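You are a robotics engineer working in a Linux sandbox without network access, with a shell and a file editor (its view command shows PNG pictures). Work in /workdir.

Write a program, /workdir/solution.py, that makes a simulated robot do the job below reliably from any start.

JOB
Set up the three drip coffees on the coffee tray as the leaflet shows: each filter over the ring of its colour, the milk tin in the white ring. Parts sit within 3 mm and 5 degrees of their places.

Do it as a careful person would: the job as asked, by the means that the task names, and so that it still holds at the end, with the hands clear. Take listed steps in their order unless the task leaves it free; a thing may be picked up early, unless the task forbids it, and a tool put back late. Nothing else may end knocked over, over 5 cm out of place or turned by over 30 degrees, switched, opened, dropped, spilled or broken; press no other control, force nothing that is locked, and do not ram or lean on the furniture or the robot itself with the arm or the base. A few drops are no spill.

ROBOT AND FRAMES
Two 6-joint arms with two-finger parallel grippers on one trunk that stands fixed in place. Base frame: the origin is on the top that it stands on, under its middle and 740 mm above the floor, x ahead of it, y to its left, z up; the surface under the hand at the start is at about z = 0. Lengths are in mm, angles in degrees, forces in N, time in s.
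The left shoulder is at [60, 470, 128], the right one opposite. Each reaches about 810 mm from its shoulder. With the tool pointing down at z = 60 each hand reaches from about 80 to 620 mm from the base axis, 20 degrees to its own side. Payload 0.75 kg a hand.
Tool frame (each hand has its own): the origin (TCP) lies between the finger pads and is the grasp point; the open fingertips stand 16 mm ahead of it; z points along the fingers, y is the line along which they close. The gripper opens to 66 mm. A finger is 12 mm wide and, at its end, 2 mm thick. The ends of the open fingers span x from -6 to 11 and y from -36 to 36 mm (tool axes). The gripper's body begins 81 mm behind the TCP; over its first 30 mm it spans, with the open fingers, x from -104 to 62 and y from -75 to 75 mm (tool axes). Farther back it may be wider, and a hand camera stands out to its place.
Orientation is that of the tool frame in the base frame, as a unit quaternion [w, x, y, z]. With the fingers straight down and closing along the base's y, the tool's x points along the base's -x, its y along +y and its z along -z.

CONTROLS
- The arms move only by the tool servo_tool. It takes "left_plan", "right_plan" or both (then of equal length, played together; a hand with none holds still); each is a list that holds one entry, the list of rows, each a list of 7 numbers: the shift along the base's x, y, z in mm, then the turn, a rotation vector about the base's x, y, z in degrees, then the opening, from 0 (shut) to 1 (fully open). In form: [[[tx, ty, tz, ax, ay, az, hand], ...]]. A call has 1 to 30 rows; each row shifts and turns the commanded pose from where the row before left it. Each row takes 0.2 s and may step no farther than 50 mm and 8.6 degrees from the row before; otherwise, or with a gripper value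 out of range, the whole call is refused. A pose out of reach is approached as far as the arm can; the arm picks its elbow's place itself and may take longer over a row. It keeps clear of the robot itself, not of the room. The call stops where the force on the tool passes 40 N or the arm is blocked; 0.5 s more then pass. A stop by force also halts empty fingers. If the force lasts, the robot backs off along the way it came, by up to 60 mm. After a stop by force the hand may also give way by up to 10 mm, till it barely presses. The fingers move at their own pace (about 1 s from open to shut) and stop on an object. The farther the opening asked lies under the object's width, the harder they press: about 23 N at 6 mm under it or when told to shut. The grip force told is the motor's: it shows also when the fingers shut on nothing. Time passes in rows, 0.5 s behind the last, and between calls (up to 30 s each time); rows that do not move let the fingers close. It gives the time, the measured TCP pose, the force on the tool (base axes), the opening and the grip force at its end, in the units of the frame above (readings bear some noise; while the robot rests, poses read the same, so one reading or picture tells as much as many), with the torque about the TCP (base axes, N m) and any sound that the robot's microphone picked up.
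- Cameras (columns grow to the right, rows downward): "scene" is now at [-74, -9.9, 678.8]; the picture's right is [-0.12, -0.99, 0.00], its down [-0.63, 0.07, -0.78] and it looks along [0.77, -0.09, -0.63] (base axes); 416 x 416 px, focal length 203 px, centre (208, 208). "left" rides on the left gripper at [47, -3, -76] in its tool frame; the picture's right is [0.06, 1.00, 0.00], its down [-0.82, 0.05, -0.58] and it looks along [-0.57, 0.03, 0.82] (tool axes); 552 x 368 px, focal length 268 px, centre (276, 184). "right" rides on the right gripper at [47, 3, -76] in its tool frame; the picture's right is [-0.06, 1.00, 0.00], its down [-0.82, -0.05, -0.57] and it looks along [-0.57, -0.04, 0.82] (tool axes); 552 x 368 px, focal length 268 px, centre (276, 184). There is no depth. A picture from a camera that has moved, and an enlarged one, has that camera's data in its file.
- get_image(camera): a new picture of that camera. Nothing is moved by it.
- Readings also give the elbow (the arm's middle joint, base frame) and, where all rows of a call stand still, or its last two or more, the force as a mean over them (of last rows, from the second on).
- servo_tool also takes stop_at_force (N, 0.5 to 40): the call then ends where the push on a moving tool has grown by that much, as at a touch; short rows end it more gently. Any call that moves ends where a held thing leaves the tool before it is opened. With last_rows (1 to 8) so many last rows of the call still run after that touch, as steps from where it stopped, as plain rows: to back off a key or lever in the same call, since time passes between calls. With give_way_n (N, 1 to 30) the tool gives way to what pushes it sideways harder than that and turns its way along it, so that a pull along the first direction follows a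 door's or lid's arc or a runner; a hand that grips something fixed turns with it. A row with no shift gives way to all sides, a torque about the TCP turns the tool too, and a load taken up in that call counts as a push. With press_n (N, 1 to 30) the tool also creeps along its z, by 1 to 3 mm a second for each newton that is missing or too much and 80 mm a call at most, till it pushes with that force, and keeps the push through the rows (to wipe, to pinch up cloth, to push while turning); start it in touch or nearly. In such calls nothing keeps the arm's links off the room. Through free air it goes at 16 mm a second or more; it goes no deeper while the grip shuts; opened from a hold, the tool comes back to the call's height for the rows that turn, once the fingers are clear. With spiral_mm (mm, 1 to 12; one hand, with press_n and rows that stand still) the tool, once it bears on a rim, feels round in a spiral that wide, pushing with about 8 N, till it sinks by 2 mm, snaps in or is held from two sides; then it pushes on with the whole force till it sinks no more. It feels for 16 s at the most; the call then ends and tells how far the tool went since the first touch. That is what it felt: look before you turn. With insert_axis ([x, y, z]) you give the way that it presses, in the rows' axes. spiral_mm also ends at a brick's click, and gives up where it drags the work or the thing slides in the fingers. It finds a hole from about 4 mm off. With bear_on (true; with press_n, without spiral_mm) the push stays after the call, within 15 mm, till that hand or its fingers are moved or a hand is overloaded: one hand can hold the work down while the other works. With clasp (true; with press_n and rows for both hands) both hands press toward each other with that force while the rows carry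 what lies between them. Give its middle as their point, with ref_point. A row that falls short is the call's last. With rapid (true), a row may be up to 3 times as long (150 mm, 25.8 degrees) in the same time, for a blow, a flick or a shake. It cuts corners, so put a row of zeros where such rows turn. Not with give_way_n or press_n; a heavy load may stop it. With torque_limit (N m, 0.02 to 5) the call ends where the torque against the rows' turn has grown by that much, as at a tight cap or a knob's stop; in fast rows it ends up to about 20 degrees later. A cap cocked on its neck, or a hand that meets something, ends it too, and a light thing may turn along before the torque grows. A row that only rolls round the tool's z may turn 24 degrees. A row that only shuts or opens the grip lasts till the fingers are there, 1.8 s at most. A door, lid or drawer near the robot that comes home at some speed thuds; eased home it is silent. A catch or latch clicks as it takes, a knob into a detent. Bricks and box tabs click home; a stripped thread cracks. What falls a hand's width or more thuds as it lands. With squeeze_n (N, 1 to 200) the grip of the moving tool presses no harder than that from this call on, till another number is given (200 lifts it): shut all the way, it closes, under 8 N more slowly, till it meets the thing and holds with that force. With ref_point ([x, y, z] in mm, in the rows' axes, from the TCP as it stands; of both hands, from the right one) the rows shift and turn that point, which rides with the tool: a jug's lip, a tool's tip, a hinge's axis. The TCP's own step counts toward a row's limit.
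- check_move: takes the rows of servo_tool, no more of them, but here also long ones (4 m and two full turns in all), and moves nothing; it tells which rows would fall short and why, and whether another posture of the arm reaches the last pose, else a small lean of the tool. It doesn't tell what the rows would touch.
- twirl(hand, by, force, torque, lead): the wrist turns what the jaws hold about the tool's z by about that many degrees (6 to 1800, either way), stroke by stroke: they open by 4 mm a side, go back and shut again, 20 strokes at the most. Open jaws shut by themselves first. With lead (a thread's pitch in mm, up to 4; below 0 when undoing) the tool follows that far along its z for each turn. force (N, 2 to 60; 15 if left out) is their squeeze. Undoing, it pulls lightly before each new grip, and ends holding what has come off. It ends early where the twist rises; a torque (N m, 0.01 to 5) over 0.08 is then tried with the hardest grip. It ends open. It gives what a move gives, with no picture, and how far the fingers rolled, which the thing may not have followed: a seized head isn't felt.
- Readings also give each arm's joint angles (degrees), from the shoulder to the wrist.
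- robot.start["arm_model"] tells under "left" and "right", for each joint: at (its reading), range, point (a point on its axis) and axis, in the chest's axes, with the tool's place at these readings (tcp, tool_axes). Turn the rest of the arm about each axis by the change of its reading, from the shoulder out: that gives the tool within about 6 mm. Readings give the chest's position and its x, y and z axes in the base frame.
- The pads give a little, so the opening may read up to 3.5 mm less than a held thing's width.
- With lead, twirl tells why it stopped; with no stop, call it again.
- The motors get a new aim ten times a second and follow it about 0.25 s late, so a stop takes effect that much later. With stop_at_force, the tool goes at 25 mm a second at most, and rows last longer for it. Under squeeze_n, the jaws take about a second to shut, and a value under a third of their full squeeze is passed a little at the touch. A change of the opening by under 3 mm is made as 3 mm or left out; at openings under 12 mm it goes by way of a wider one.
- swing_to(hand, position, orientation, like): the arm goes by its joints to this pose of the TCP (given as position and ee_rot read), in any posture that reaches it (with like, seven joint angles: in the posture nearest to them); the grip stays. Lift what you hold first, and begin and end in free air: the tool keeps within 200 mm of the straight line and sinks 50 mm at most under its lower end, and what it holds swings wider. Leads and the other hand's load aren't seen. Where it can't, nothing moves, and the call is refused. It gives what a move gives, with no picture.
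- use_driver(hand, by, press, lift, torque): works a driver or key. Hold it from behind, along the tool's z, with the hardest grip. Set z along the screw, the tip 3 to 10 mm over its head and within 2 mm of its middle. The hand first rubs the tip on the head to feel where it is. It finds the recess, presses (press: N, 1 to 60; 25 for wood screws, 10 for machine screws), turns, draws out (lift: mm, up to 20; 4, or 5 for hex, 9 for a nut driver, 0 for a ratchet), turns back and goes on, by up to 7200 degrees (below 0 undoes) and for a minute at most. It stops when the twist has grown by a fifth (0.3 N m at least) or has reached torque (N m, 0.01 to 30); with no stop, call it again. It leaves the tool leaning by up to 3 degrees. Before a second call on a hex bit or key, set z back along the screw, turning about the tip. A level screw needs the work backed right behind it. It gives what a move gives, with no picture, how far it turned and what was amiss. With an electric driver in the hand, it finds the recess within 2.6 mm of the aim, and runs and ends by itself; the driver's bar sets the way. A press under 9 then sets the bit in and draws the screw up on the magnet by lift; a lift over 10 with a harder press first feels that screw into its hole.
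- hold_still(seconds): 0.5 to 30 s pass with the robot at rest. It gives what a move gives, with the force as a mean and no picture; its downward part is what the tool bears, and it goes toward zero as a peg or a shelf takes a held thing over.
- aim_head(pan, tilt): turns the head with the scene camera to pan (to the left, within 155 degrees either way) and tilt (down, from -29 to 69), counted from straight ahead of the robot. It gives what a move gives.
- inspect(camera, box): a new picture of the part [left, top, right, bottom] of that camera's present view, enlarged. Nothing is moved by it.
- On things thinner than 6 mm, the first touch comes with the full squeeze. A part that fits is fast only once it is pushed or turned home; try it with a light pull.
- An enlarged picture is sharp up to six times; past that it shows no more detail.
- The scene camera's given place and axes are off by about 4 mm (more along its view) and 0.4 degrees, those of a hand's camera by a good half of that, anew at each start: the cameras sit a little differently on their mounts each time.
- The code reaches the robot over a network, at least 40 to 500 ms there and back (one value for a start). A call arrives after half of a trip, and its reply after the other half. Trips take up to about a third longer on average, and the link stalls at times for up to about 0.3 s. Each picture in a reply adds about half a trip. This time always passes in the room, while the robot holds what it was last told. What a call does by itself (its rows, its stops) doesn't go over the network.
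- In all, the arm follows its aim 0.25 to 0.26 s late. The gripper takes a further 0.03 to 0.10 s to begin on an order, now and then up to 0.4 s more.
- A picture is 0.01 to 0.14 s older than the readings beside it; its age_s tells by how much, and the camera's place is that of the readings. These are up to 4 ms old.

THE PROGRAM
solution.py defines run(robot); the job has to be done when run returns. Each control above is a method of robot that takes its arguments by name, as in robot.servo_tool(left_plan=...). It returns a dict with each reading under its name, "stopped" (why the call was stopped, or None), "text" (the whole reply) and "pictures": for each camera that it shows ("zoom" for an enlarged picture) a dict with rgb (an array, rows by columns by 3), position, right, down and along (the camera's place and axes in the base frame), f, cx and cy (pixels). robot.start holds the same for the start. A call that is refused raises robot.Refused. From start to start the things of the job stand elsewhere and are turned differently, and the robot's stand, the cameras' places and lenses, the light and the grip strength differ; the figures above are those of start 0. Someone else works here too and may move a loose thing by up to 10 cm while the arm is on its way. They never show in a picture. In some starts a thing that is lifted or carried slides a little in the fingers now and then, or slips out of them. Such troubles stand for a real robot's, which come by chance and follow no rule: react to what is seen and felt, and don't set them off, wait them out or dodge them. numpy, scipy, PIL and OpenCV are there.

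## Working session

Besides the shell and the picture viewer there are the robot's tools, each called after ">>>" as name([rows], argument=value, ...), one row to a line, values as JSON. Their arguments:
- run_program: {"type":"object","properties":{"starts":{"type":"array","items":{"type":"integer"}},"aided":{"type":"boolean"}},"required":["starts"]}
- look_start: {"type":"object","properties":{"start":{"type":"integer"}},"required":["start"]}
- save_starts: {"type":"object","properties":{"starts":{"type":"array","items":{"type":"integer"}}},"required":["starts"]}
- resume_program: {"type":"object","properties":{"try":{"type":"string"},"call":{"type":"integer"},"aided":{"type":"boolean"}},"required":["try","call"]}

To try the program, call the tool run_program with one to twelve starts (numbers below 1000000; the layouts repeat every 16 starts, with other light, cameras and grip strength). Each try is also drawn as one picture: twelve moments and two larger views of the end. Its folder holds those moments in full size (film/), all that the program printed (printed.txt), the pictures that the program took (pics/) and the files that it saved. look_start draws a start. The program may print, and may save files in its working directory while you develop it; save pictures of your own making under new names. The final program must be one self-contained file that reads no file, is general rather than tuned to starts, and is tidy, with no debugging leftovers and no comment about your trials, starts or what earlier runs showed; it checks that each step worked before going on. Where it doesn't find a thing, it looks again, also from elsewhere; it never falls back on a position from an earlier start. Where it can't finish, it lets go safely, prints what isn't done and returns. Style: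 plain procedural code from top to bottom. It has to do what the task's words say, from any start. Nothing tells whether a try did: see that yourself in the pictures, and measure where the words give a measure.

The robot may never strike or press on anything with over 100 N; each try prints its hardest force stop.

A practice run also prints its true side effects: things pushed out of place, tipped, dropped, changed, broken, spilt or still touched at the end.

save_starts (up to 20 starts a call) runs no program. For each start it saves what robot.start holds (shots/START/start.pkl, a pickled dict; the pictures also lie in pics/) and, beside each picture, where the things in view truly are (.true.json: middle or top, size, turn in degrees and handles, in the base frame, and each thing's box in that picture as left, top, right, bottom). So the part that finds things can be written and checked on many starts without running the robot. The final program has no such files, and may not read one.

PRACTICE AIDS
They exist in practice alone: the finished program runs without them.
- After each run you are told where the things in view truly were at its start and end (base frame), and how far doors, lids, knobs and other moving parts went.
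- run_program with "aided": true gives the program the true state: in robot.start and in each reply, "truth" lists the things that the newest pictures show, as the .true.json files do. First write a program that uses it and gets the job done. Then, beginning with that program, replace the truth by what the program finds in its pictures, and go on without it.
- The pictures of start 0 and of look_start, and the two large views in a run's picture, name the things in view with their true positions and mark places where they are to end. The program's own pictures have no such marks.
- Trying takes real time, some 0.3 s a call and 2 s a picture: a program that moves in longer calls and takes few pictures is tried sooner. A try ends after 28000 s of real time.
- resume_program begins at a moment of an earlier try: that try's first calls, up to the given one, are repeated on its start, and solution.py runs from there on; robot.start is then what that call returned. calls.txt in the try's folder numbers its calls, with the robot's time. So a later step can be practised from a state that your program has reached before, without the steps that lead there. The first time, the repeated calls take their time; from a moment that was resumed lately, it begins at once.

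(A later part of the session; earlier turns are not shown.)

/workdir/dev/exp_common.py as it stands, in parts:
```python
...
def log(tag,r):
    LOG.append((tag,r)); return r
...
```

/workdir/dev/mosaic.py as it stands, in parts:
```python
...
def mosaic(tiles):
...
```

```bash
cd /workdir; cat src/a_head.py src/b_shapes.py src/c_vision.py
```

```text
"""Sets up three drip coffees on the coffee tray, in the order of the leaflet.

Every part is a turned shape of known profile. Its outline is fitted to the edges in
the head camera's enlarged pictures and in the hand cameras' pictures. The same fits
tell where a hand truly is and how a part sits in the fingers.
Lengths are in mm; angles are in radians unless a name or a comment says degrees.
"""
import itertools

import cv2
import numpy as np
from scipy.spatial import ConvexHull
from scipy.spatial.transform import Rotation

UP = np.array([0.0, 0.0, 1.0])
DEG = np.pi / 180

# ---------------------------------------------------------------- the parts

# Profiles as (radius, height). "solid" is the cut through the material, "rims" are the
# circles that show as edges, and "walls" are the faces that show as side outlines.
SHAPES = {
    "glass": {
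        "solid": [(0, 0), (24.8, 0), (29, 80), (26, 80), (21.8, 10), (0, 10)],
        "rims": [(29, 80), (26, 80), (24.7, 1.5), (21.8, 10)],
        "walls": [(24.8, 1.5, 28.9, 80)]},
    "tin": {
        "solid": [(0, 0), (25, 0), (25, 52), (0, 52)],
        "rims": [(24.7, 51.7), (24.8, 0.8)],
        "walls": [(24.7, 2, 24.7, 50)]},
    "plate": {
        "solid": [(0, 0), (23.3, 0), (23.3, 6.5), (40, 6.5), (40, 8), (28, 8.5), (28, 17),
                  (25.3, 17), (25.3, 8.5), (0, 8.5)],
        "rims": [(40, 7.9), (27.9, 16.9), (25.3, 16.8), (28, 8.7)],
        "walls": []},
    "chamber": {
        "solid": [(0, 0), (23.4, 0), (23.4, 11), (28.4, 16), (28.4, 62), (26, 62), (26, 22),
                  (0, 22)],
        "rims": [(28.5, 62), (26.1, 62), (28.3, 15.8), (23.4, 1.7)],
        "walls": [(28.3, 16, 28.3, 62)]},
    "disc": {
        "solid": [(0, 0), (24, 0), (24, 3), (3, 3), (3, 16), (6.4, 16), (6.4, 32), (0, 32)],
        "rims": [(24.1, 3), (5.6, 32), (6.4, 16.3)],
        "walls": [(6.4, 16, 6.4, 31), (2.9, 3, 2.9, 16)]},
    "lid": {
        "solid": [(0, 0), (24.3, 0), (24.3, 6), (29.8, 6), (29.8, 7.5), (20, 12), (7.5, 14.5),
                  (7.5, 29), (0, 29)],
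        "rims": [(29.7, 7.4), (7.2, 28.6), (7.6, 14.6)],
        "walls": [(7.5, 15, 7.5, 28)]},
    "handle": {
        "solid": [(0, 28), (5.3, 28), (5.3, 40), (0, 40)],
        "rims": [(4.8, 39.5), (5.1, 28.4)],
        "walls": [(5.3, 29, 5.3, 39)]},
    "ring": {
        "solid": [(26.2, 0), (31.2, 0), (31.2, 12), (26.2, 12)],
        "rims": [(31.2, 12), (26.1, 10.9), (31.1, 0.1), (26.2, 0)],
        "walls": []},
}
HANDLE_HEIGHT = 50.0
GRID = 4


def solid_map(profile):
    """The profile as a bitmap over (height, radius), a little shrunk."""
    bitmap = np.zeros((100 * GRID, 100 * GRID), np.uint8)
    cv2.fillPoly(bitmap, [np.int32(np.array(profile) * GRID + [0, 4 * GRID])], 1)
    return cv2.erode(bitmap, np.ones((5, 5), np.uint8)) > 0


SOLIDS = {kind: solid_map(shape["solid"]) for kind, shape in SHAPES.items()}
HEIGHT = {kind: max(z for _, z in shape["solid"]) for kind, shape in SHAPES.items()}
RADIUS = {kind: max(r for r, _ in shape["solid"]) for kind, shape in SHAPES.items()}


def turn(vector):
    return Rotation.from_rotvec(vector).as_matrix()


def turn_of(matrix):
    return Rotation.from_matrix(matrix).as_rotvec()


def about_z(angle):
    c, s = np.cos(angle), np.sin(angle)
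    return np.array([[c, -s, 0], [s, c, 0], [0, 0, 1.0]])


def about_y(angle):
    c, s = np.cos(angle), np.sin(angle)
    return np.array([[c, 0, s], [0, 1.0, 0], [-s, 0, c]])


def unit(vectors):
    return vectors / np.maximum(np.linalg.norm(vectors, axis=-1, keepdims=True), 1e-9)


def new_part(kind, colour, position, rotation=None):
    """A part's place "p" is the middle of its underside, and "R" holds its axes."""
    return {"kind": kind, "colour": colour, "p": np.array(position, float),
            "R": np.eye(3) if rotation is None else np.array(rotation, float)}


def pieces_of(part):
    """The turned shapes that make up a part, each as (kind, origin, axes)."""
    pieces = [(part["kind"], part["p"], part["R"])]
    if part["kind"] == "chamber" and part.get("handles"):
        hub = part["p"] + HANDLE_HEIGHT * part["R"][:, 2]
        pieces += [("handle", hub, part["R"] @ about_y(side * np.pi / 2)) for side in (1, -1)]
    return pieces


def outline(part, eye, spacing):
    """Points and tangents of all the edges of a part, as seen from the eye."""
    points, tangents, curves = [], [], []
    for kind, origin, axes in pieces_of(part):
        ex, ey, ez = (eye - origin) @ axes
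        own_points, own_tangents = [], []
        for r, z in SHAPES[kind]["rims"]:
            a = np.linspace(0, 2 * np.pi, max(8, int(2 * np.pi * r / spacing)), endpoint=False)
            own_points.append(np.c_[r * np.cos(a), r * np.sin(a), np.full(len(a), z)])
            own_tangents.append(np.c_[-np.sin(a), np.cos(a), np.zeros(len(a))])
            curves += [(kind, r, z)] * len(a)
        for r0, z0, r1, z1 in SHAPES[kind]["walls"]:
            cosine = (r0 + (r1 - r0) / (z1 - z0) * (ez - z0)) / max(np.hypot(ex, ey), 1e-6)
            if abs(cosine) > 0.9:
                continue
            count = max(2, int((z1 - z0) / spacing))
            for side in (1, -1):
                a = np.arctan2(ey, ex) + side * np.arccos(cosine)
                foot = np.array([r0 * np.cos(a), r0 * np.sin(a), z0])
                run = np.array([r1 * np.cos(a), r1 * np.sin(a), z1]) - foot
                own_points.append(foot + np.outer((np.arange(count) + 0.5) / count, run))
                own_tangents.append(np.tile(unit(run), (count, 1)))
                curves += [(kind, r0, -1)] * count
        points.append(np.vstack(own_points) @ axes.T + origin)
        tangents.append(np.vstack(own_tangents) @ axes.T)
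    part["_curves"] = curves
    return np.vstack(points), np.vstack(tangents)


def hidden_by_parts(points, eye, parts):
    """Which of the points an opaque part hides from the eye."""
    hidden = np.zeros(len(points), bool)
    rays = unit(eye - points)
    for part in parts:
        if part["kind"] == "glass":
            continue
        for kind, origin, axes in pieces_of(part):
            size = np.hypot(RADIUS[kind], HEIGHT[kind] / 2)
            to_middle = origin + axes[:, 2] * HEIGHT[kind] / 2 - points
            along = np.sum(to_middle * rays, 1)
            half = np.sqrt(np.maximum(size ** 2 - np.sum(to_middle ** 2, 1) + along ** 2, 0))
            near = np.flatnonzero((half > 0) & (along + half > 1) & ~hidden)
            if not len(near):
                continue
            first = np.maximum(along - half, 0.5)[near, None]
            steps = first + np.linspace(0, 1, 90) * ((along + half)[near, None] - first)
            local = (((points[near] - origin) @ axes)[:, None]
                     + steps[..., None] * (rays[near] @ axes)[:, None])
            column = np.minimum(np.hypot(local[..., 0], local[..., 1]), 99) * GRID
            row = np.clip(local[..., 2] + 4, 0, 99) * GRID
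            hidden[near] = SOLIDS[kind][row.astype(int), column.astype(int)].any(1)
    return hidden


# ---------------------------------------------------------------- pictures and edge fits

def view_of(picture):
    """A picture made ready for edge searches. The columns of "R" are the camera's axes."""
    left, _, right = np.linalg.svd(np.array([picture[k] for k in ("right", "down", "along")]).T)
    rgb = picture["rgb"]
    tones = cv2.GaussianBlur(rgb.astype(np.float32), (0, 0), 0.6)
    return {"rgb": rgb, "tones": tones, "p": np.array(picture["position"], float),
            "R": left @ right, "f": picture["f"], "blocks": [],
            "centre": np.array([picture["cx"], picture["cy"]]) - 0.5}


def project(view, points):
    local = (np.asarray(points, float) - view["p"]) @ view["R"]
    return view["centre"] + view["f"] * local[..., :2] / np.maximum(local[..., 2:], 1.0)


def inside(view, pixels, margin):
    height, width = view["rgb"].shape[:2]
    return ((pixels >= margin).all(-1) & (pixels[..., 0] < width - 1 - margin)
            & (pixels[..., 1] < height - 1 - margin))


def hidden_by_blocks(points, eye, blocks):
    """Which points lie behind one of the convex blocks, each given by its faces' planes."""
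    hidden = np.zeros(len(points), bool)
    for planes in blocks:
        start = points @ planes[:, :3].T + planes[:, 3]
        change = (planes[:, :3] @ eye + planes[:, 3]) - start
        crossing = -start / np.where(np.abs(change) < 1e-9, 1e-9, change)
        enter = np.where(change < 0, crossing, 0).max(1)
        leave = np.where(change >= 0, crossing, 1).min(1)
        hidden |= np.maximum(enter, 0) < np.minimum(leave, 1)
    return hidden


def visible_outline(view, part, parts, spacing=None):
    """The part's edge points that this view can show, with their tangents."""
    if spacing is None:
        spacing = np.clip(4 * np.linalg.norm(part["p"] - view["p"]) / view["f"], 1.5, 6)
    points, tangents = outline(part, view["p"], spacing)
    idx = np.arange(len(points))
    keep = inside(view, project(view, points), 3) & ((points - view["p"]) @ view["R"][:, 2] > 20)
    points, tangents, idx = points[keep], tangents[keep], idx[keep]
    keep = ~hidden_by_blocks(points, view["p"], view["blocks"])
    points, tangents, idx = points[keep], tangents[keep], idx[keep]
    others = [other for other in parts if other is not part]
    keep = ~hidden_by_parts(points, view["p"], [part] + others)
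    part["_idx"] = idx[keep]
    return points[keep], tangents[keep]


def pixels_and_normals(view, points, tangents):
    pixels = project(view, points)
    along = unit(project(view, points + 0.1 * tangents) - pixels)
    return pixels, np.stack([-along[..., 1], along[..., 0]], -1)


def nearest_edges(view, pixels, normals, reach):
    """For each pixel, the offset along its normal to the likeliest edge, and its strength."""
    count = int(2 * np.ceil(reach)) + 3
    offsets = np.arange(-count, count + 1) * 0.5
    tones = 0
    for shift in (-1.5, 0, 1.5):
        line = (pixels + shift * normals[:, ::-1] * [1, -1])[:, None] \
            + offsets[:, None] * normals[:, None]
        tones = tones + cv2.remap(view["tones"], np.float32(line), None, cv2.INTER_LINEAR,
                                  borderMode=cv2.BORDER_REPLICATE) / 3
    slope = np.linalg.norm(tones[:, 2:] - tones[:, :-2], axis=2)
    slope *= 100 / (tones.mean((1, 2))[:, None] + 60)
    before, here, after = slope[:, :-2], slope[:, 1:-1], slope[:, 2:]
    offsets = offsets[2:-2]
    merit = np.where((here > before) & (here >= after), here / (here + 8), 0)
    merit = merit * np.exp(-(offsets / reach) ** 2)
    best = np.arange(len(pixels)), merit.argmax(1)
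    bend = np.minimum(before[best] - 2 * here[best] + after[best], -1e-6)
    offset = offsets[best[1]] + np.clip(0.25 * (before[best] - after[best]) / bend, -0.3, 0.3)
    return offset, np.where(merit[best] > 0, here[best] ** 2 / (here[best] ** 2 + 12), 0)


def shift_body(body, twist, pivot):
    """Shifts a part or a view by twist[:3] and turns it about the pivot by twist[3:]."""
    rotation = turn(twist[3:])
    body["p"] = pivot + rotation @ (body["p"] - pivot) + twist[:3]
    body["R"] = rotation @ body["R"]


def cross_matrix(v):
    return np.array([[0, -v[2], v[1]], [v[2], 0, -v[0]], [-v[1], v[0], 0]])


def loose(bodies, shift, degrees, pivot):
    """One unknown of a fit: bodies that move as one, and how far they may be off."""
    spread = np.r_[np.broadcast_to(shift, 3), np.broadcast_to(degrees, 3) * DEG]
    return {"bodies": bodies, "pivot": np.array(pivot, float), "twist": np.zeros(6),
            "prior": np.diag(1 / spread ** 2)}


def fit(sightings, unknowns, parts, reaches=(5, 3, 2, 1.5, 1.5)):
    """Moves the unknowns until the outlines of the (view, part) sightings lie on edges.

    Returns, for each sighting, the share of its outline that found an edge and the
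    number of its points. Each unknown gets "evidence", what the edges tell about it.
    """
    size = 6 * len(unknowns)
    local = []
    for round_number, reach in enumerate(reaches):
        if round_number in (0, 2):
            local = [visible_outline(view, part, parts) for view, part in sightings]
            local = [((points - part["p"]) @ part["R"], tangents @ part["R"])
                     for (points, tangents), (_, part) in zip(local, sightings)]
        rows, misses, weights, support = [np.zeros((0, size))], [[]], [[]], []
        for (view, part), (points, tangents) in zip(sightings, local):
            if len(points) < 4:
                support.append((0.0, 0))
                continue
            points, tangents = points @ part["R"].T + part["p"], tangents @ part["R"].T
            pixels, normals = pixels_and_normals(view, points, tangents)
            miss, strength = nearest_edges(view, pixels, normals, reach)
            support.append((np.mean(strength * (np.abs(miss) < 1.0)), len(points)))
            depth = (points - view["p"]) @ view["R"][:, 2]
            outward = np.sum(normals * (pixels - view["centre"]), 1)
            slope = np.c_[view["f"] * normals, -outward] @ view["R"].T / depth[:, None]
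            row = np.zeros((len(points), size))
            for k, unknown in enumerate(unknowns):
                sign = (any(body is part for body in unknown["bodies"])
                        - any(body is view for body in unknown["bodies"]))
                if sign:
                    arm = points - unknown["pivot"] - unknown["twist"][:3]
                    row[:, 6 * k:6 * k + 6] = sign * np.c_[slope, np.cross(arm, slope)]
            rows.append(row)
            misses.append(miss)
            weights.append(strength)
        rows, misses, weights = np.vstack(rows), np.hstack(misses), np.hstack(weights)
        prior = np.zeros((size, size))
        for k, unknown in enumerate(unknowns):
            prior[6 * k:6 * k + 6, 6 * k:6 * k + 6] = unknown["prior"]
        so_far = np.hstack([unknown["twist"] for unknown in unknowns])
        step = np.zeros(size)
        for _ in range(4):
            weight = weights / (1 + ((misses - rows @ step) / (0.4 * reach)) ** 2) ** 2
            evidence = rows.T @ (rows * weight[:, None])
            step = np.linalg.solve(evidence + prior, rows.T @ (weight * misses) - prior @ so_far)
        for k, unknown in enumerate(unknowns):
            own = slice(6 * k, 6 * k + 6)
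            for body in unknown["bodies"]:
                shift_body(body, step[own], unknown["pivot"] + unknown["twist"][:3])
            unknown["twist"] = unknown["twist"] + step[own]
            spread = np.linalg.inv(evidence + prior)[own, own]
            unknown["spread"] = spread
    return support


def edge_maps(view, blur):
    """For eight directions, how clearly an edge with that normal lies at each pixel."""
    key = ("maps", blur)
    if key not in view:
        tones = 100 * np.log(view["tones"] + 60)
        gx, gy = cv2.Sobel(tones, cv2.CV_32F, 1, 0) / 8, cv2.Sobel(tones, cv2.CV_32F, 0, 1) / 8
        xx, xy, yy = (gx * gx).sum(2), (gx * gy).sum(2), (gy * gy).sum(2)
        maps = []
        for angle in np.arange(8) * np.pi / 8:
            c, s = np.float32(np.cos(angle)), np.float32(np.sin(angle))
            power = np.maximum(c * c * xx + 2 * c * s * xy + s * s * yy, 0)
            clear = cv2.GaussianBlur(power / (xx + yy + 8) * (power / (xx + yy + 1e-3)) ** 2,
                                     (0, 0), blur)
            maps.append(clear - 0.7 * cv2.blur(clear, (21, 21)))
        view[key] = np.pad(np.array(maps), ((0, 0), (1, 1), (1, 1)))
    return view[key]


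def edge_score(view, pixels, normals, blur):
    """The mean edge clarity over the last axis of an array of pixels."""
    maps = edge_maps(view, blur)
    direction = np.rint(np.arctan2(normals[..., 1], normals[..., 0]) * 8 / np.pi).astype(int) % 8
    column = np.clip(pixels[..., 0] + 1.5, 0, maps.shape[2] - 1).astype(int)
    row = np.clip(pixels[..., 1] + 1.5, 0, maps.shape[1] - 1).astype(int)
    return maps[direction, row, column].mean(-1)


def best_twist(view, points, tangents, twists, pivot, blur=1.0):
    """Of many small motions of an outline, the one that lays it best on the edges."""
    pick = slice(None, None, len(points) // 250 + 1)
    points, tangents = points[pick], tangents[pick]
    _, normals = pixels_and_normals(view, points, tangents)
    scores = []
    for chunk in np.array_split(twists, len(twists) // 2000 + 1):
        moved = (points - pivot) @ turn(chunk[:, 3:]).transpose(0, 2, 1) + pivot
        scores.append(edge_score(view, project(view, moved + chunk[:, None, :3]), normals, blur))
    scores = np.hstack(scores)
    return twists[scores.argmax()], scores.max()


def twist_grid(*axes):
    """All sums of steps along the given (twist of one step, steps to either side) axes."""
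    counts = np.array(list(itertools.product(*[range(-n, n + 1) for _, n in axes])))
    return counts @ np.array([step for step, _ in axes], float)
```

```bash
cd /workdir; cat src/d_arm.py dev/lib.py dev/exp_common.py dev/t6.py dev/mosaic.py
```

```text
# ---------------------------------------------------------------- the arm's geometry

HANDS = ("left", "right")
SHOULDER = {"left": np.array([60.0, 470, 128]), "right": np.array([60.0, -470, 128])}
UPPER_ARM, FOREARM, WRIST = 305.9, 300.0, 199.8
ELBOW_OFFSET = 11.31 * DEG
LOWEST = np.array([-170, -100, 13, -170, 8, -170]) * DEG
HIGHEST = np.array([170, 68, 170, 170, 122, 170]) * DEG
FULL_OPENING = 66.0
FINGERTIP = 16.0


def pointing(azimuth, lean):
    """The tool's axes with the fingers leaning from straight down toward the azimuth."""
    return about_z(azimuth) @ about_y(np.pi - lean)


def forward(hand, q):
    """The tool's position and axes, and each joint's axis and a point on it."""
    heading = about_z(q[0])
    elbow = SHOULDER[hand] + heading @ about_y(q[1] + ELBOW_OFFSET)[:, 2] * UPPER_ARM
    forearm = heading @ about_y(q[1] + q[2])
    wrist = elbow + forearm[:, 2] * FOREARM
    rolled = forearm @ about_z(q[3])
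    axes = rolled @ about_y(q[4]) @ about_z(q[5])
    joint_axes = np.array([UP, heading[:, 1], heading[:, 1], forearm[:, 2], rolled[:, 1], axes[:, 2]])
    joint_points = np.array([SHOULDER[hand], SHOULDER[hand], elbow, wrist, wrist, wrist])
    return wrist + axes[:, 2] * WRIST, axes, joint_axes, joint_points


def inverse(hand, position, axes):
    """The joint angles for a pose of the tool, and the reach that is left over."""
    wrist = position - WRIST * axes[:, 2] - SHOULDER[hand]
    heading, out = np.arctan2(wrist[1], wrist[0]), np.hypot(wrist[0], wrist[1])
    span = np.hypot(out, wrist[2])
    cosine = (span ** 2 - UPPER_ARM ** 2 - FOREARM ** 2) / (2 * UPPER_ARM * FOREARM)
    bend = np.arccos(np.clip(cosine, -1, 1))
    raised = np.arctan2(out, wrist[2]) - np.arctan2(FOREARM * np.sin(bend),
                                                    UPPER_ARM + FOREARM * np.cos(bend))
    m = (about_z(heading) @ about_y(raised + bend)).T @ axes
    q = [heading, raised - ELBOW_OFFSET, bend + ELBOW_OFFSET, np.arctan2(m[1, 2], m[0, 2]),
         np.arccos(np.clip(m[2, 2], -1, 1)), np.arctan2(m[2, 1], -m[2, 0])]
    return np.array(q), UPPER_ARM + FOREARM - span


def slab(*levels):
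    """The corners of a convex block from levels (z, x from, x to, y from, y to)."""
    return np.array([[x, y, z] for z, x0, x1, y0, y1 in levels
                     for x in (x0, x1) for y in (y0, y1)], float)


def planes_of(corners):
    return np.unique(np.round(ConvexHull(corners).equations, 5), axis=0)


FINGER = slab((16, -6, 6, 0, 2.5), (-15, -17, 17, 0, 14), (-46, -28, 28, 0, 22), (-70, -22, 22, 0, 22))
GRIPPER = [slab((-68, -22, 22, -77, 77), (-95, -22, 22, -77, 77)),
           slab((-92, -46, 22, -22, 22), (-215, -46, 32, -32, 32)),
           slab((-85, -128, -45, -28, 28), (-132, -128, -45, -28, 28)),
           slab((-70, 20, 62, -14, 14), (-93, 20, 62, -14, 14))]
FINGER_PLANES = planes_of(FINGER)
GRIPPER_PLANES = [planes_of(corners) for corners in GRIPPER]


def gripper_blocks(position, axes, opening, margin, with_body):
    """The gripper as convex blocks in the base frame, to tell what it hides."""
    finger = FINGER_PLANES - np.outer(FINGER_PLANES[:, 1] * opening / 2, [0, 0, 0, 1])
    blocks = [finger, finger * [1, -1, 1, 1]] + (GRIPPER_PLANES if with_body else [])
    normals = [planes[:, :3] @ axes.T for planes in blocks]
    return [np.c_[normal, planes[:, 3] - normal @ position - margin]
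            for normal, planes in zip(normals, blocks)]


import glob,pickle,sys,json
sys.path.insert(0,'/workdir/dev')
for _f in sorted(glob.glob('/workdir/src/[a-y]_*.py')): exec(compile(open(_f).read(),_f,'exec'))
np.set_printoptions(precision=2,suppress=True,linewidth=200)
def truth_parts(things):
    out=[]
    for t in things:
        n=t['name']; c=np.array(t['centre'])
        if 'tray' in n:
            for col,dx,dy in (('white',1,1),('teal',1,-1),('gold',-1,1),('red',-1,-1)):
                out.append(new_part('ring',col,[c[0]+52*dx,c[1]+52*dy,22]))
            continue
        kind=[k for k in ('glass','tin','plate','chamber','disc','lid') if k in n.split()]
        if not kind: continue
        kind=kind[0]; col=n.split()[0] if kind in('plate','chamber','lid') else None
        p=new_part(kind,col,c-[0,0,HEIGHT[kind]/2],about_z(t['yaw']*DEG)); p['tilt']=t['tilt']; p['handles']=True
        out.append(p)
    return out
def draw(view,parts,scale=2,only=None,col=(255,0,255)):
    im=cv2.resize(view['rgb'][:,:,::-1],None,fx=scale,fy=scale,interpolation=cv2.INTER_CUBIC)
    for part in (only or parts):
        P,T=visible_outline(view,part,parts)
        for u in project(view,P):
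            x,y=np.rint((u+.5)*scale-.5).astype(int); im[y:y+1+(scale>1),x:x+1+(scale>1)]=col
    return im
def mat(q): return Rotation.from_quat([q[1],q[2],q[3],q[0]]).as_matrix()
def shade(view,im,D=300):
    h,w=view['rgb'].shape[:2]; uu,vv=np.meshgrid(np.arange(w),np.arange(h))
    d=np.c_[(uu.ravel()-view['centre'][0])/view['f'],(vv.ravel()-view['centre'][1])/view['f'],np.ones(h*w)]@view['R'].T
    m=hidden_by_blocks(view['p']+D*d,view['p'],view['blocks']).reshape(h,w).astype(np.uint8)
    m=cv2.resize(m,im.shape[1::-1],interpolation=cv2.INTER_NEAREST)
    cv2.drawContours(im,cv2.findContours(m,cv2.RETR_LIST,cv2.CHAIN_APPROX_NONE)[0],-1,(0,255,0),1); return im
import numpy as np, time, pickle, cv2
from scipy.spatial.transform import Rotation as Rot
def quat(R):
    x,y,z,w=Rot.from_matrix(R).as_quat(); return [float(w),float(x),float(y),float(z)]
def mat(q): return Rot.from_quat([q[1],q[2],q[3],q[0]]).as_matrix()
DOWN=np.diag([-1.,1,-1])
def ori(yaw,tilt=0):
    return Rot.from_euler('z',yaw,degrees=True).as_matrix()@Rot.from_euler('y',-tilt,degrees=True).as_matrix()@DOWN
LOG=[]
def log(tag,r):
    LOG.append((tag,r)); return r
def save():
    pickle.dump(LOG,open('log.pkl','wb'))
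def project(p,X):
    d=np.asarray(X,float)-p['position']; z=d@p['along']
    return np.stack([p['cx']+p['f']*(d@p['right'])/z,p['cy']+p['f']*(d@p['down'])/z],-1)
def park(robot):
    robot.servo_tool(left_plan=[[[0,0,20,0,0,0,1]]*2],right_plan=[[[0,0,20,0,0,0,1]]*2])
    robot.swing_to(hand='left',position=[300,430,300],orientation=quat(ori(0)))
    robot.swing_to(hand='right',position=[300,-470,300],orientation=quat(ori(0)))
    robot.aim_head(pan=-6,tilt=50)
def survey(robot):
    p=log('scene',robot.get_image(camera='scene'))['pictures']['scene']
    uv=project(p,[[x,y,z] for x in (280,720) for y in (-590,410) for z in (0,90)])
    lo,hi=uv.min(0),uv.max(0)
    nx,ny=np.ceil((hi-lo)/68).astype(int)
    for j in range(ny):
        for i in range(nx):
            c=(lo+hi)/2+68*(np.array([i,j])-(np.array([nx,ny])-1)/2)
            b=[int(c[0])-35,int(c[1])-35,int(c[0])+35,int(c[1])+35]
            log('tile',robot.inspect(camera='scene',box=b))
def goto(robot,hand,cmd,p,R,grip=1):
    d=np.array(p,float)-cmd[0]; w=Rot.from_matrix(R@cmd[1].T).as_rotvec(degrees=True)
    n=int(max(1,np.ceil(np.linalg.norm(d)/30),np.ceil(np.linalg.norm(w)/7)))
    r=robot.servo_tool(**{hand+'_plan':[[list(map(float,d/n))+list(map(float,w/n))+[grip]]*n]})
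    cmd[0]=np.array(p,float); cmd[1]=R
    return r
exec(open('dev/lib.py').read())
O=[o for o in pickle.load(open('/tmp/loc.pkl','rb')) if o['sup']>0.6 and o['n']>300]
def basis(h,q,model):
    p,R,ax,pt=forward(h,q); cols=[];sig=[]
    J=np.c_[np.cross(ax,p-pt),ax].T
    for j in range(6): cols.append(J[:,j]*DEG); sig.append([1,1,1,2,2,3][j])
    for j in range(3): cols.append(np.r_[R[:,j],0,0,0]); sig.append(3)
    for j in range(2): cols.append(np.r_[0,0,0,R[:,j]*DEG]); sig.append(model.get('mrot',.3))
    if model.get('sag'):
        # gravity torque per joint ~ lever of masses
        elbow,wrist=pt[2],pt[3]; ms=[((SHOULDER[h]+elbow)/2,0.8),((elbow+wrist)/2,0.75),(wrist+R[:,2]*70,0.8)]
        for j,first in ((1,0),(2,1),(3,2),(4,2)):
            t=sum(m*np.cross(c-pt[j],-UP)@ax[j] for c,m in ms[first:])*9.81e-3
            cols.append(J[:,j]*DEG*t); sig.append([0,.3,.5,2,2][j])
    if model.get('gain'):
        for j in range(6): cols.append(J[:,j]*DEG*(q[j]-[0,.4,1.2,0,1.3,0][j])); sig.append(model['gain'])
    if model.get('base'):
        for j in range(3): cols.append(np.r_[np.eye(3)[j],0,0,0]); sig.append(3)
        for j in range(2): e=np.eye(3)[j]; cols.append(np.r_[np.cross(e,p-SHOULDER[h]),e]*DEG); sig.append(.5)
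    if model.get('len'):
        for d in (unit(pt[2]-pt[1]),unit(pt[3]-pt[2])): cols.append(np.r_[d,0,0,0]); sig.append(1.5)
    return np.array(cols).T,np.array(sig,float)
def data(o):
    w=o['view']; D=w['R']@o['R0'].T
    return np.r_[w['p']+D@(o['tcp']-o['p0'])-o['tcp'],turn_of(D)]
if __name__=='__main__':
  for model in ({},{'mrot':3},{'sag':1},{'gain':1},{'sag':1,'base':1},{'sag':1,'mrot':3},{'sag':1,'base':1,'len':1,'gain':1,'mrot':3}):
    res=[];X=[]
    for s in (0,1,2,4,7,8,10,13):
      for h in HANDS:
        G=[o for o in O if o['start']==s and o['hand']==h]
        if len(G)<6: continue
        B=[basis(h,inverse(h,o['tcp'],o['Rt'])[0],model) for o in G]; sig=B[0][1]
        N=[np.linalg.inv(o['spread']+np.diag([.4**2]*3+[(.1*DEG)**2]*3)) for o in G]
        def solve(idx):
            H=np.diag(1/sig**2)+sum(B[i][0].T@N[i]@B[i][0] for i in idx); return np.linalg.solve(H,sum(B[i][0].T@N[i]@data(G[i]) for i in idx))
        for k in range(len(G)):
            x=solve([i for i in range(len(G)) if i!=k]); res.append(data(G[k])-B[k][0]@x)
        X.append(solve(range(len(G))))
    res=np.array(res)*[1,1,1,1/DEG,1/DEG,1/DEG]; print(model,len(res),'LOO med abs',np.median(abs(res),0),'rms',np.sqrt((res**2).mean(0)))
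    if model=={'sag':1,'mrot':3}: print(np.array(X))
  for o in O:
    if o['start'] in (4,) : d=data(o); print(o['hand'],np.degrees(inverse(o['hand'],o['tcp'],o['Rt'])[0]).round(),d[:3],d[3:]/DEG,'tool',d[:3]@o['Rt'],d[3:]@o['Rt']/DEG)
import numpy as np,cv2,pickle
def mosaic(tiles):
    f=tiles[0]['f']
    x0=min(-t['cx']*f/t['f'] for t in tiles); y0=min(-t['cy']*f/t['f'] for t in tiles)
    x1=max((t['rgb'].shape[1]-t['cx'])*f/t['f'] for t in tiles); y1=max((t['rgb'].shape[0]-t['cy'])*f/t['f'] for t in tiles)
    W,H=int(x1-x0),int(y1-y0); out=np.zeros((H,W,3),np.uint8)
    for t in tiles:
        k=f/t['f']; M=np.array([[k,0,-t['cx']*k-x0],[0,k,-t['cy']*k-y0]])
        w=cv2.warpAffine(t['rgb'],M,(W,H)); m=cv2.warpAffine(np.ones(t['rgb'].shape[:2],np.float32),M,(W,H))>0.99
        out[m]=w[m]
    p=dict(tiles[0]); p.update(rgb=out,cx=-x0,cy=-y0); return p
```

```bash
cd /workdir; ls viz runs runs/007_start0 runs/006_start0 | head -120; cat dev/t3.py; cat solution.py | tail -60
```

```text
runs:
002_start1
003_start0
004_start0
004_start1
005_start0
006_start0
007_start0
007_start1
007_start10
007_start13
007_start2
007_start4
007_start7
007_start8

runs/006_start0:
calls.txt
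film
film.png
log.pkl
pics
printed.txt
solution.py

runs/007_start0:
calls.txt
film
film.png
log.pkl
pics
printed.txt
solution.py

viz:
a.png
b.png
hands.png
scenes_a.png
scenes_b.png
exec(open('dev/lib.py').read())
from mosaic import mosaic
import time
def localise(w,tcp,use,parts):
    PT=[visible_outline(w,p,parts) for p in use]; P=np.vstack([a for a,b in PT]);T=np.vstack([b for a,b in PT])
    if len(P)<30: return {'spread':np.eye(6)*100},0,0
    ax=w['R'].T*DEG
    tw,s=best_twist(w,P,T,twist_grid((np.r_[0,0,0,ax[0]*.5],14),(np.r_[0,0,0,ax[1]*.5],14),(np.r_[0,0,0,ax[2]*1],5),(np.r_[w['R'][:,2]*6,0,0,0],2)),w['p'],1.5)
    shift_body(w,-tw,w['p'])
    g=[(np.r_[w['R'][:,0]*2,0,0,0],3),(np.r_[w['R'][:,1]*2,0,0,0],3)]
    u=loose([w],8,3,tcp); sup=fit([(w,p) for p in use],[u],parts,(10,8,6,4,3,3,2,1.5,1.5))
    return u,np.average([a for a,b in sup],weights=[b+1e-6 for a,b in sup]),sum(b for a,b in sup)
if __name__=='__main__':
  out=[]
  for s in (0,1,2,4,7,8,10,13):
    L=pickle.load(open(f'runs/007_start{s}/log.pkl','rb'))
    known={}
    for t,r in L[:12]:
        for th in r.get('truth',[]) if not isinstance(r.get('truth'),dict) else r['truth']['things']: known[(th['name'],tuple(th['centre']))]=th
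    for i,(t,r) in enumerate(L):
        if t.startswith('pose'):
            h=t.split()[1]; pic=L[i+1][1]['pictures'][h]; w=view_of(pic); tcp=np.array(r[h+'_position']); Rt=mat(r[h+'_ee_rot'])
            parts=truth_parts(list(known.values())); use=[p for p in parts if not p.get('tilt') and not(s==8 and p['kind']=='glass')]
            for p in parts:
                if p['kind']!='ring' and not p.get('tilt'): p['p'][2]=8 if p['p'][2]>4 else 0
            w['blocks']=gripper_blocks(tcp,Rt,66,2,False); p0,R0=w['p'].copy(),w['R'].copy()
            u,sup,n=localise(w,tcp,use,parts)
            out.append(dict(start=s,hand=h,tcp=tcp,Rt=Rt,p0=p0,R0=R0,view=w,parts=parts,use=use,sup=sup,spread=u['spread'],n=n))
            D=w['R']@R0.T
            if 0: print(s,h,tcp,'d',w['p']+D@(tcp-p0)-tcp,'rot',turn_of(D)/DEG,'sup %.2f'%sup,n,np.sqrt(np.diag(u['spread']))[:3])
            for k in list(w):
                if isinstance(k,tuple): del w[k]
            w['tones']=w['tones'].astype(np.float16)
  pickle.dump(out,open('/tmp/loc.pkl','wb'))
  print(np.round([o['sup'] for o in out],2))
import numpy as np, time, pickle, cv2
from scipy.spatial.transform import Rotation as Rot
def quat(R):
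    x,y,z,w=Rot.from_matrix(R).as_quat(); return [float(w),float(x),float(y),float(z)]
def mat(q): return Rot.from_quat([q[1],q[2],q[3],q[0]]).as_matrix()
DOWN=np.diag([-1.,1,-1])
def ori(yaw,tilt=0):
    return Rot.from_euler('z',yaw,degrees=True).as_matrix()@Rot.from_euler('y',-tilt,degrees=True).as_matrix()@DOWN
LOG=[]
def log(tag,r):
    LOG.append((tag,r)); return r
def save():
    pickle.dump(LOG,open('log.pkl','wb'))
def project(p,X):
    d=np.asarray(X,float)-p['position']; z=d@p['along']
    return np.stack([p['cx']+p['f']*(d@p['right'])/z,p['cy']+p['f']*(d@p['down'])/z],-1)
def park(robot):
    robot.servo_tool(left_plan=[[[0,0,20,0,0,0,1]]*2],right_plan=[[[0,0,20,0,0,0,1]]*2])
    robot.swing_to(hand='left',position=[300,430,300],orientation=quat(ori(0)))
    robot.swing_to(hand='right',position=[300,-470,300],orientation=quat(ori(0)))
    robot.aim_head(pan=-6,tilt=50)
def survey(robot):
    p=log('scene',robot.get_image(camera='scene'))['pictures']['scene']
    uv=project(p,[[x,y,z] for x in (280,720) for y in (-590,410) for z in (0,90)])
    lo,hi=uv.min(0),uv.max(0)
    nx,ny=np.ceil((hi-lo)/68).astype(int)
    for j in range(ny):
        for i in range(nx):
            c=(lo+hi)/2+68*(np.array([i,j])-(np.array([nx,ny])-1)/2)
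            b=[int(c[0])-35,int(c[1])-35,int(c[0])+35,int(c[1])+35]
            log('tile',robot.inspect(camera='scene',box=b))
def goto(robot,hand,cmd,p,R,grip=1):
    d=np.array(p,float)-cmd[0]; w=Rot.from_matrix(R@cmd[1].T).as_rotvec(degrees=True)
    n=int(max(1,np.ceil(np.linalg.norm(d)/30),np.ceil(np.linalg.norm(w)/7)))
    r=robot.servo_tool(**{hand+'_plan':[[list(map(float,d/n))+list(map(float,w/n))+[grip]]*n]})
    cmd[0]=np.array(p,float); cmd[1]=R
    return r
def run(robot):
    park(robot); survey(robot)
    f=robot.start['pictures']['scene']['f']
    poses=[(400,-300,160,25,0),(400,-300,160,95,0),(400,-300,160,-40,15),(480,-430,150,5,10),(410,-110,150,45,10),(410,-110,250,45,20),(500,-110,160,40,25),(500,-110,250,40,30),(420,-10,200,52,28),(580,-150,150,32,35)]
    for h,s,home in (('right',1,[300,-470,300]),('left',-1,[300,430,300])):
        cmd=[np.array(home,float),ori(0)]
        for x,y,z,yaw,tilt in (poses if h=='right' else poses[:1]+poses[2:3]+poses[4:9]):
            log('pose '+h,goto(robot,h,cmd,[x,s*y,z+10],ori(s*yaw,tilt))); log('pic',robot.get_image(camera=h))
        goto(robot,h,cmd,home,ori(0))
    if abs(f-203)<.1:
        robot.swing_to(hand='left',position=[330,130,270],orientation=quat(ori(-75,55)))
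        cmd=[np.array([300,-470,300.]),ori(0)]
        for yaw,g in ((15,1),(105,1),(105,0),(60,1)):
            log('grip',goto(robot,'right',cmd,[400,-130,200],ori(yaw,0),g)); robot.servo_tool(right_plan=[[[0,0,0,0,0,0,g]]*4])
            log('lpic',robot.get_image(camera='left'))
            log('lzoom',robot.inspect(camera='left',box=[138,92,414,276]))
            log('rpic',robot.get_image(camera='right'))
    save()
```

View /workdir/start0/pics/000_scene.png

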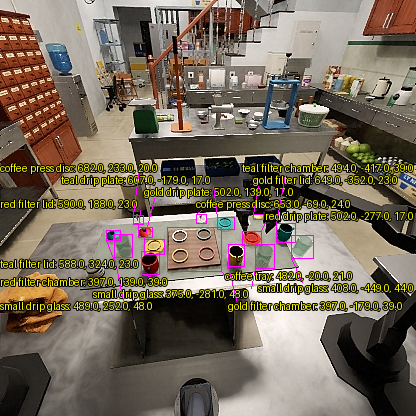

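```bash
cd /workdir; cat > dev/t7.py <<'E'
exec(open('dev/lib.py').read())
from mosaic import mosaic
for s in (0,1,2,4,7,8,10,13):
    L=pickle.load(open(f'runs/007_start{s}/log.pkl','rb'))
    tiles=[r['pictures']['zoom'] for t,r in L if t=='tile']
    m=mosaic(tiles); print(s,len(tiles),m['rgb'].shape,m['f'],m['position'])
    cv2.imwrite(f'viz/m{s}.png',m['rgb'][:,:,::-1])
E
python3 dev/t7.py
```

```text
0 10 (820, 2032, 3) 1206.6 [-82.7  -8.2 663.1]
1 8 (820, 1628, 3) 928.6 [-82.7  -8.2 663. ]
2 10 (820, 2032, 3) 1174.1 [-82.5  -8.1 663.3]
4 8 (820, 1628, 3) 1057.5 [-82.6  -8.3 663.2]
7 10 (820, 2032, 3) 1255.9 [-82.7  -8.2 663.1]
8 10 (820, 2032, 3) 1231.5 [-82.6  -8.2 663.2]
10 8 (820, 1628, 3) 983.0 [-82.6  -8.1 663.2]
13 10 (820, 2032, 3) 1265.6 [-82.7  -8.2 663. ]
```

View /workdir/viz/m0.png

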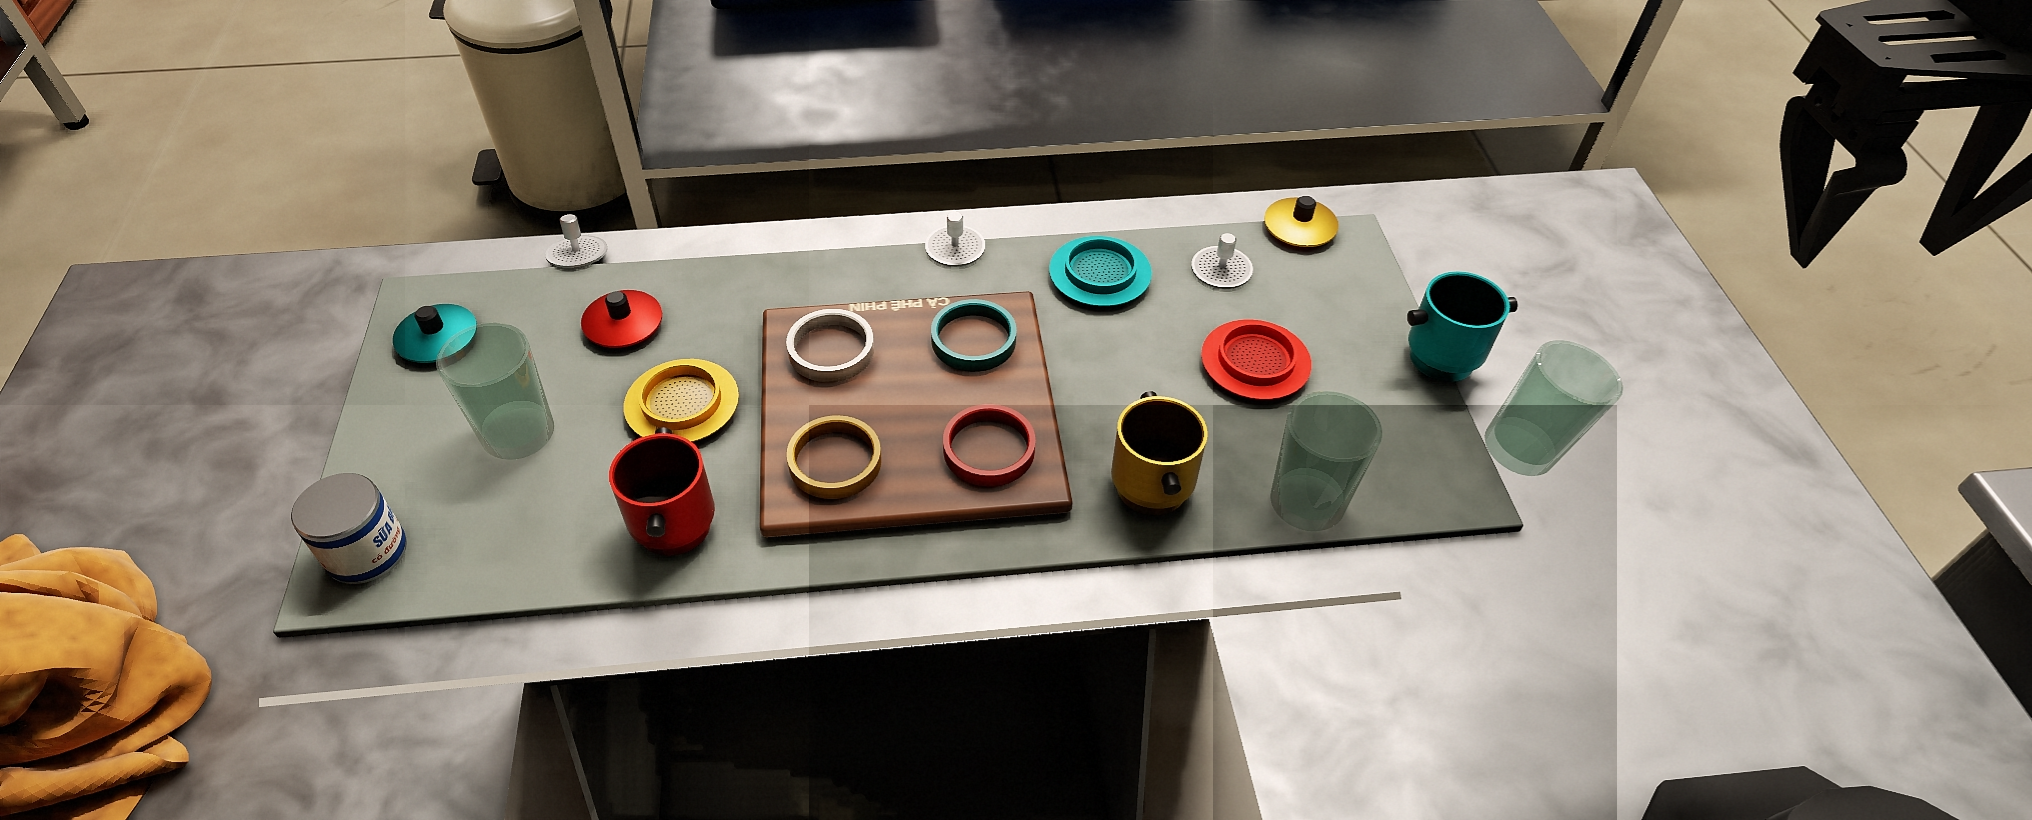

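View /workdir/viz/m7.png

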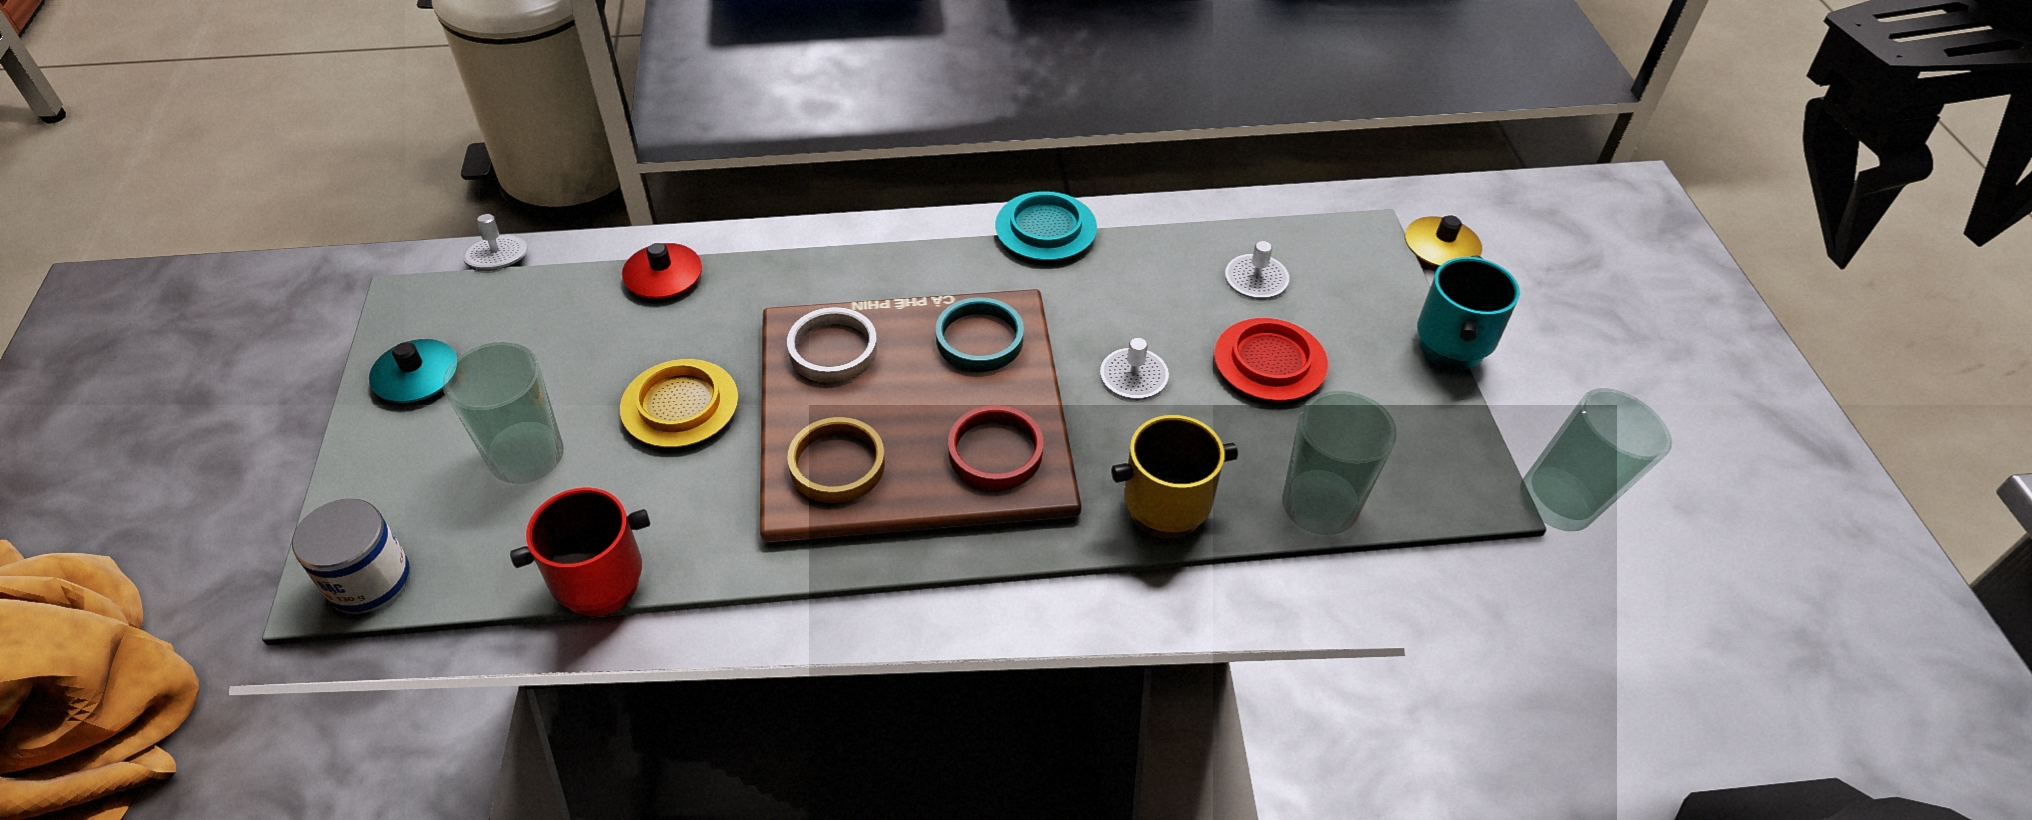

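```bash
cd /workdir; cat > dev/t8.py <<'E'
exec(open('dev/lib.py').read())
L=pickle.load(open('runs/007_start0/log.pkl','rb'))
r=[x['pictures']['right']['rgb'] for t,x in L if t=='rpic']
z=[x['pictures']['zoom']['rgb'] for t,x in L if t=='lzoom']
g=lambda a:(255*(a/255.)**.55).astype(np.uint8)
im=np.vstack([np.hstack([g(r[0]),g(r[2]),g(z[0])]),np.hstack([g(z[1]),g(z[2]),g(z[3])])])
cv2.imwrite('viz/a.png',im[:,:,::-1])
E
python3 dev/t8.py; cat runs/007_start0/pics/*right.json | head -c 900
```

```text
{"position": [308.8, -215.1, 297.0], "right": [0.0535, 0.9985, -0.0141], "down": [0.8257, -0.0363, 0.5629], "along": [0.5615, -0.0419, -0.8264], "f": 267.7, "cx": 276.0, "cy": 184.0, "age_s": 0.035}{"position": [352.4, -320.7, 237.9], "right": [-0.3549, 0.9349, -0.0015], "down": [0.7796, 0.2968, 0.5514], "along": [0.516, 0.1945, -0.8343], "f": 267.7, "cx": 276.0, "cy": 184.0, "age_s": 0.029}{"position": [399.1, -349.4, 239.3], "right": [-0.9997, -0.0137, 0.021], "down": [0.0006, 0.8254, 0.5645], "along": [-0.0251, 0.5643, -0.8251], "f": 267.7, "cx": 276.0, "cy": 184.0, "age_s": 0.025}{"position": [348.6, -259.7, 223.9], "right": [0.6849, 0.7286, -0.0074], "down": [0.4758, -0.4396, 0.7617], "along": [0.5518, -0.5253, -0.6478], "f": 267.7, "cx": 276.0, "cy": 184.0, "age_s": 0.042}{"position": [416.2, -432.5, 218.5], "right": [-0.0195, 0.9998, 0.0051], "down": [0.7212, 0.0106, 0.6927], "alo
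```

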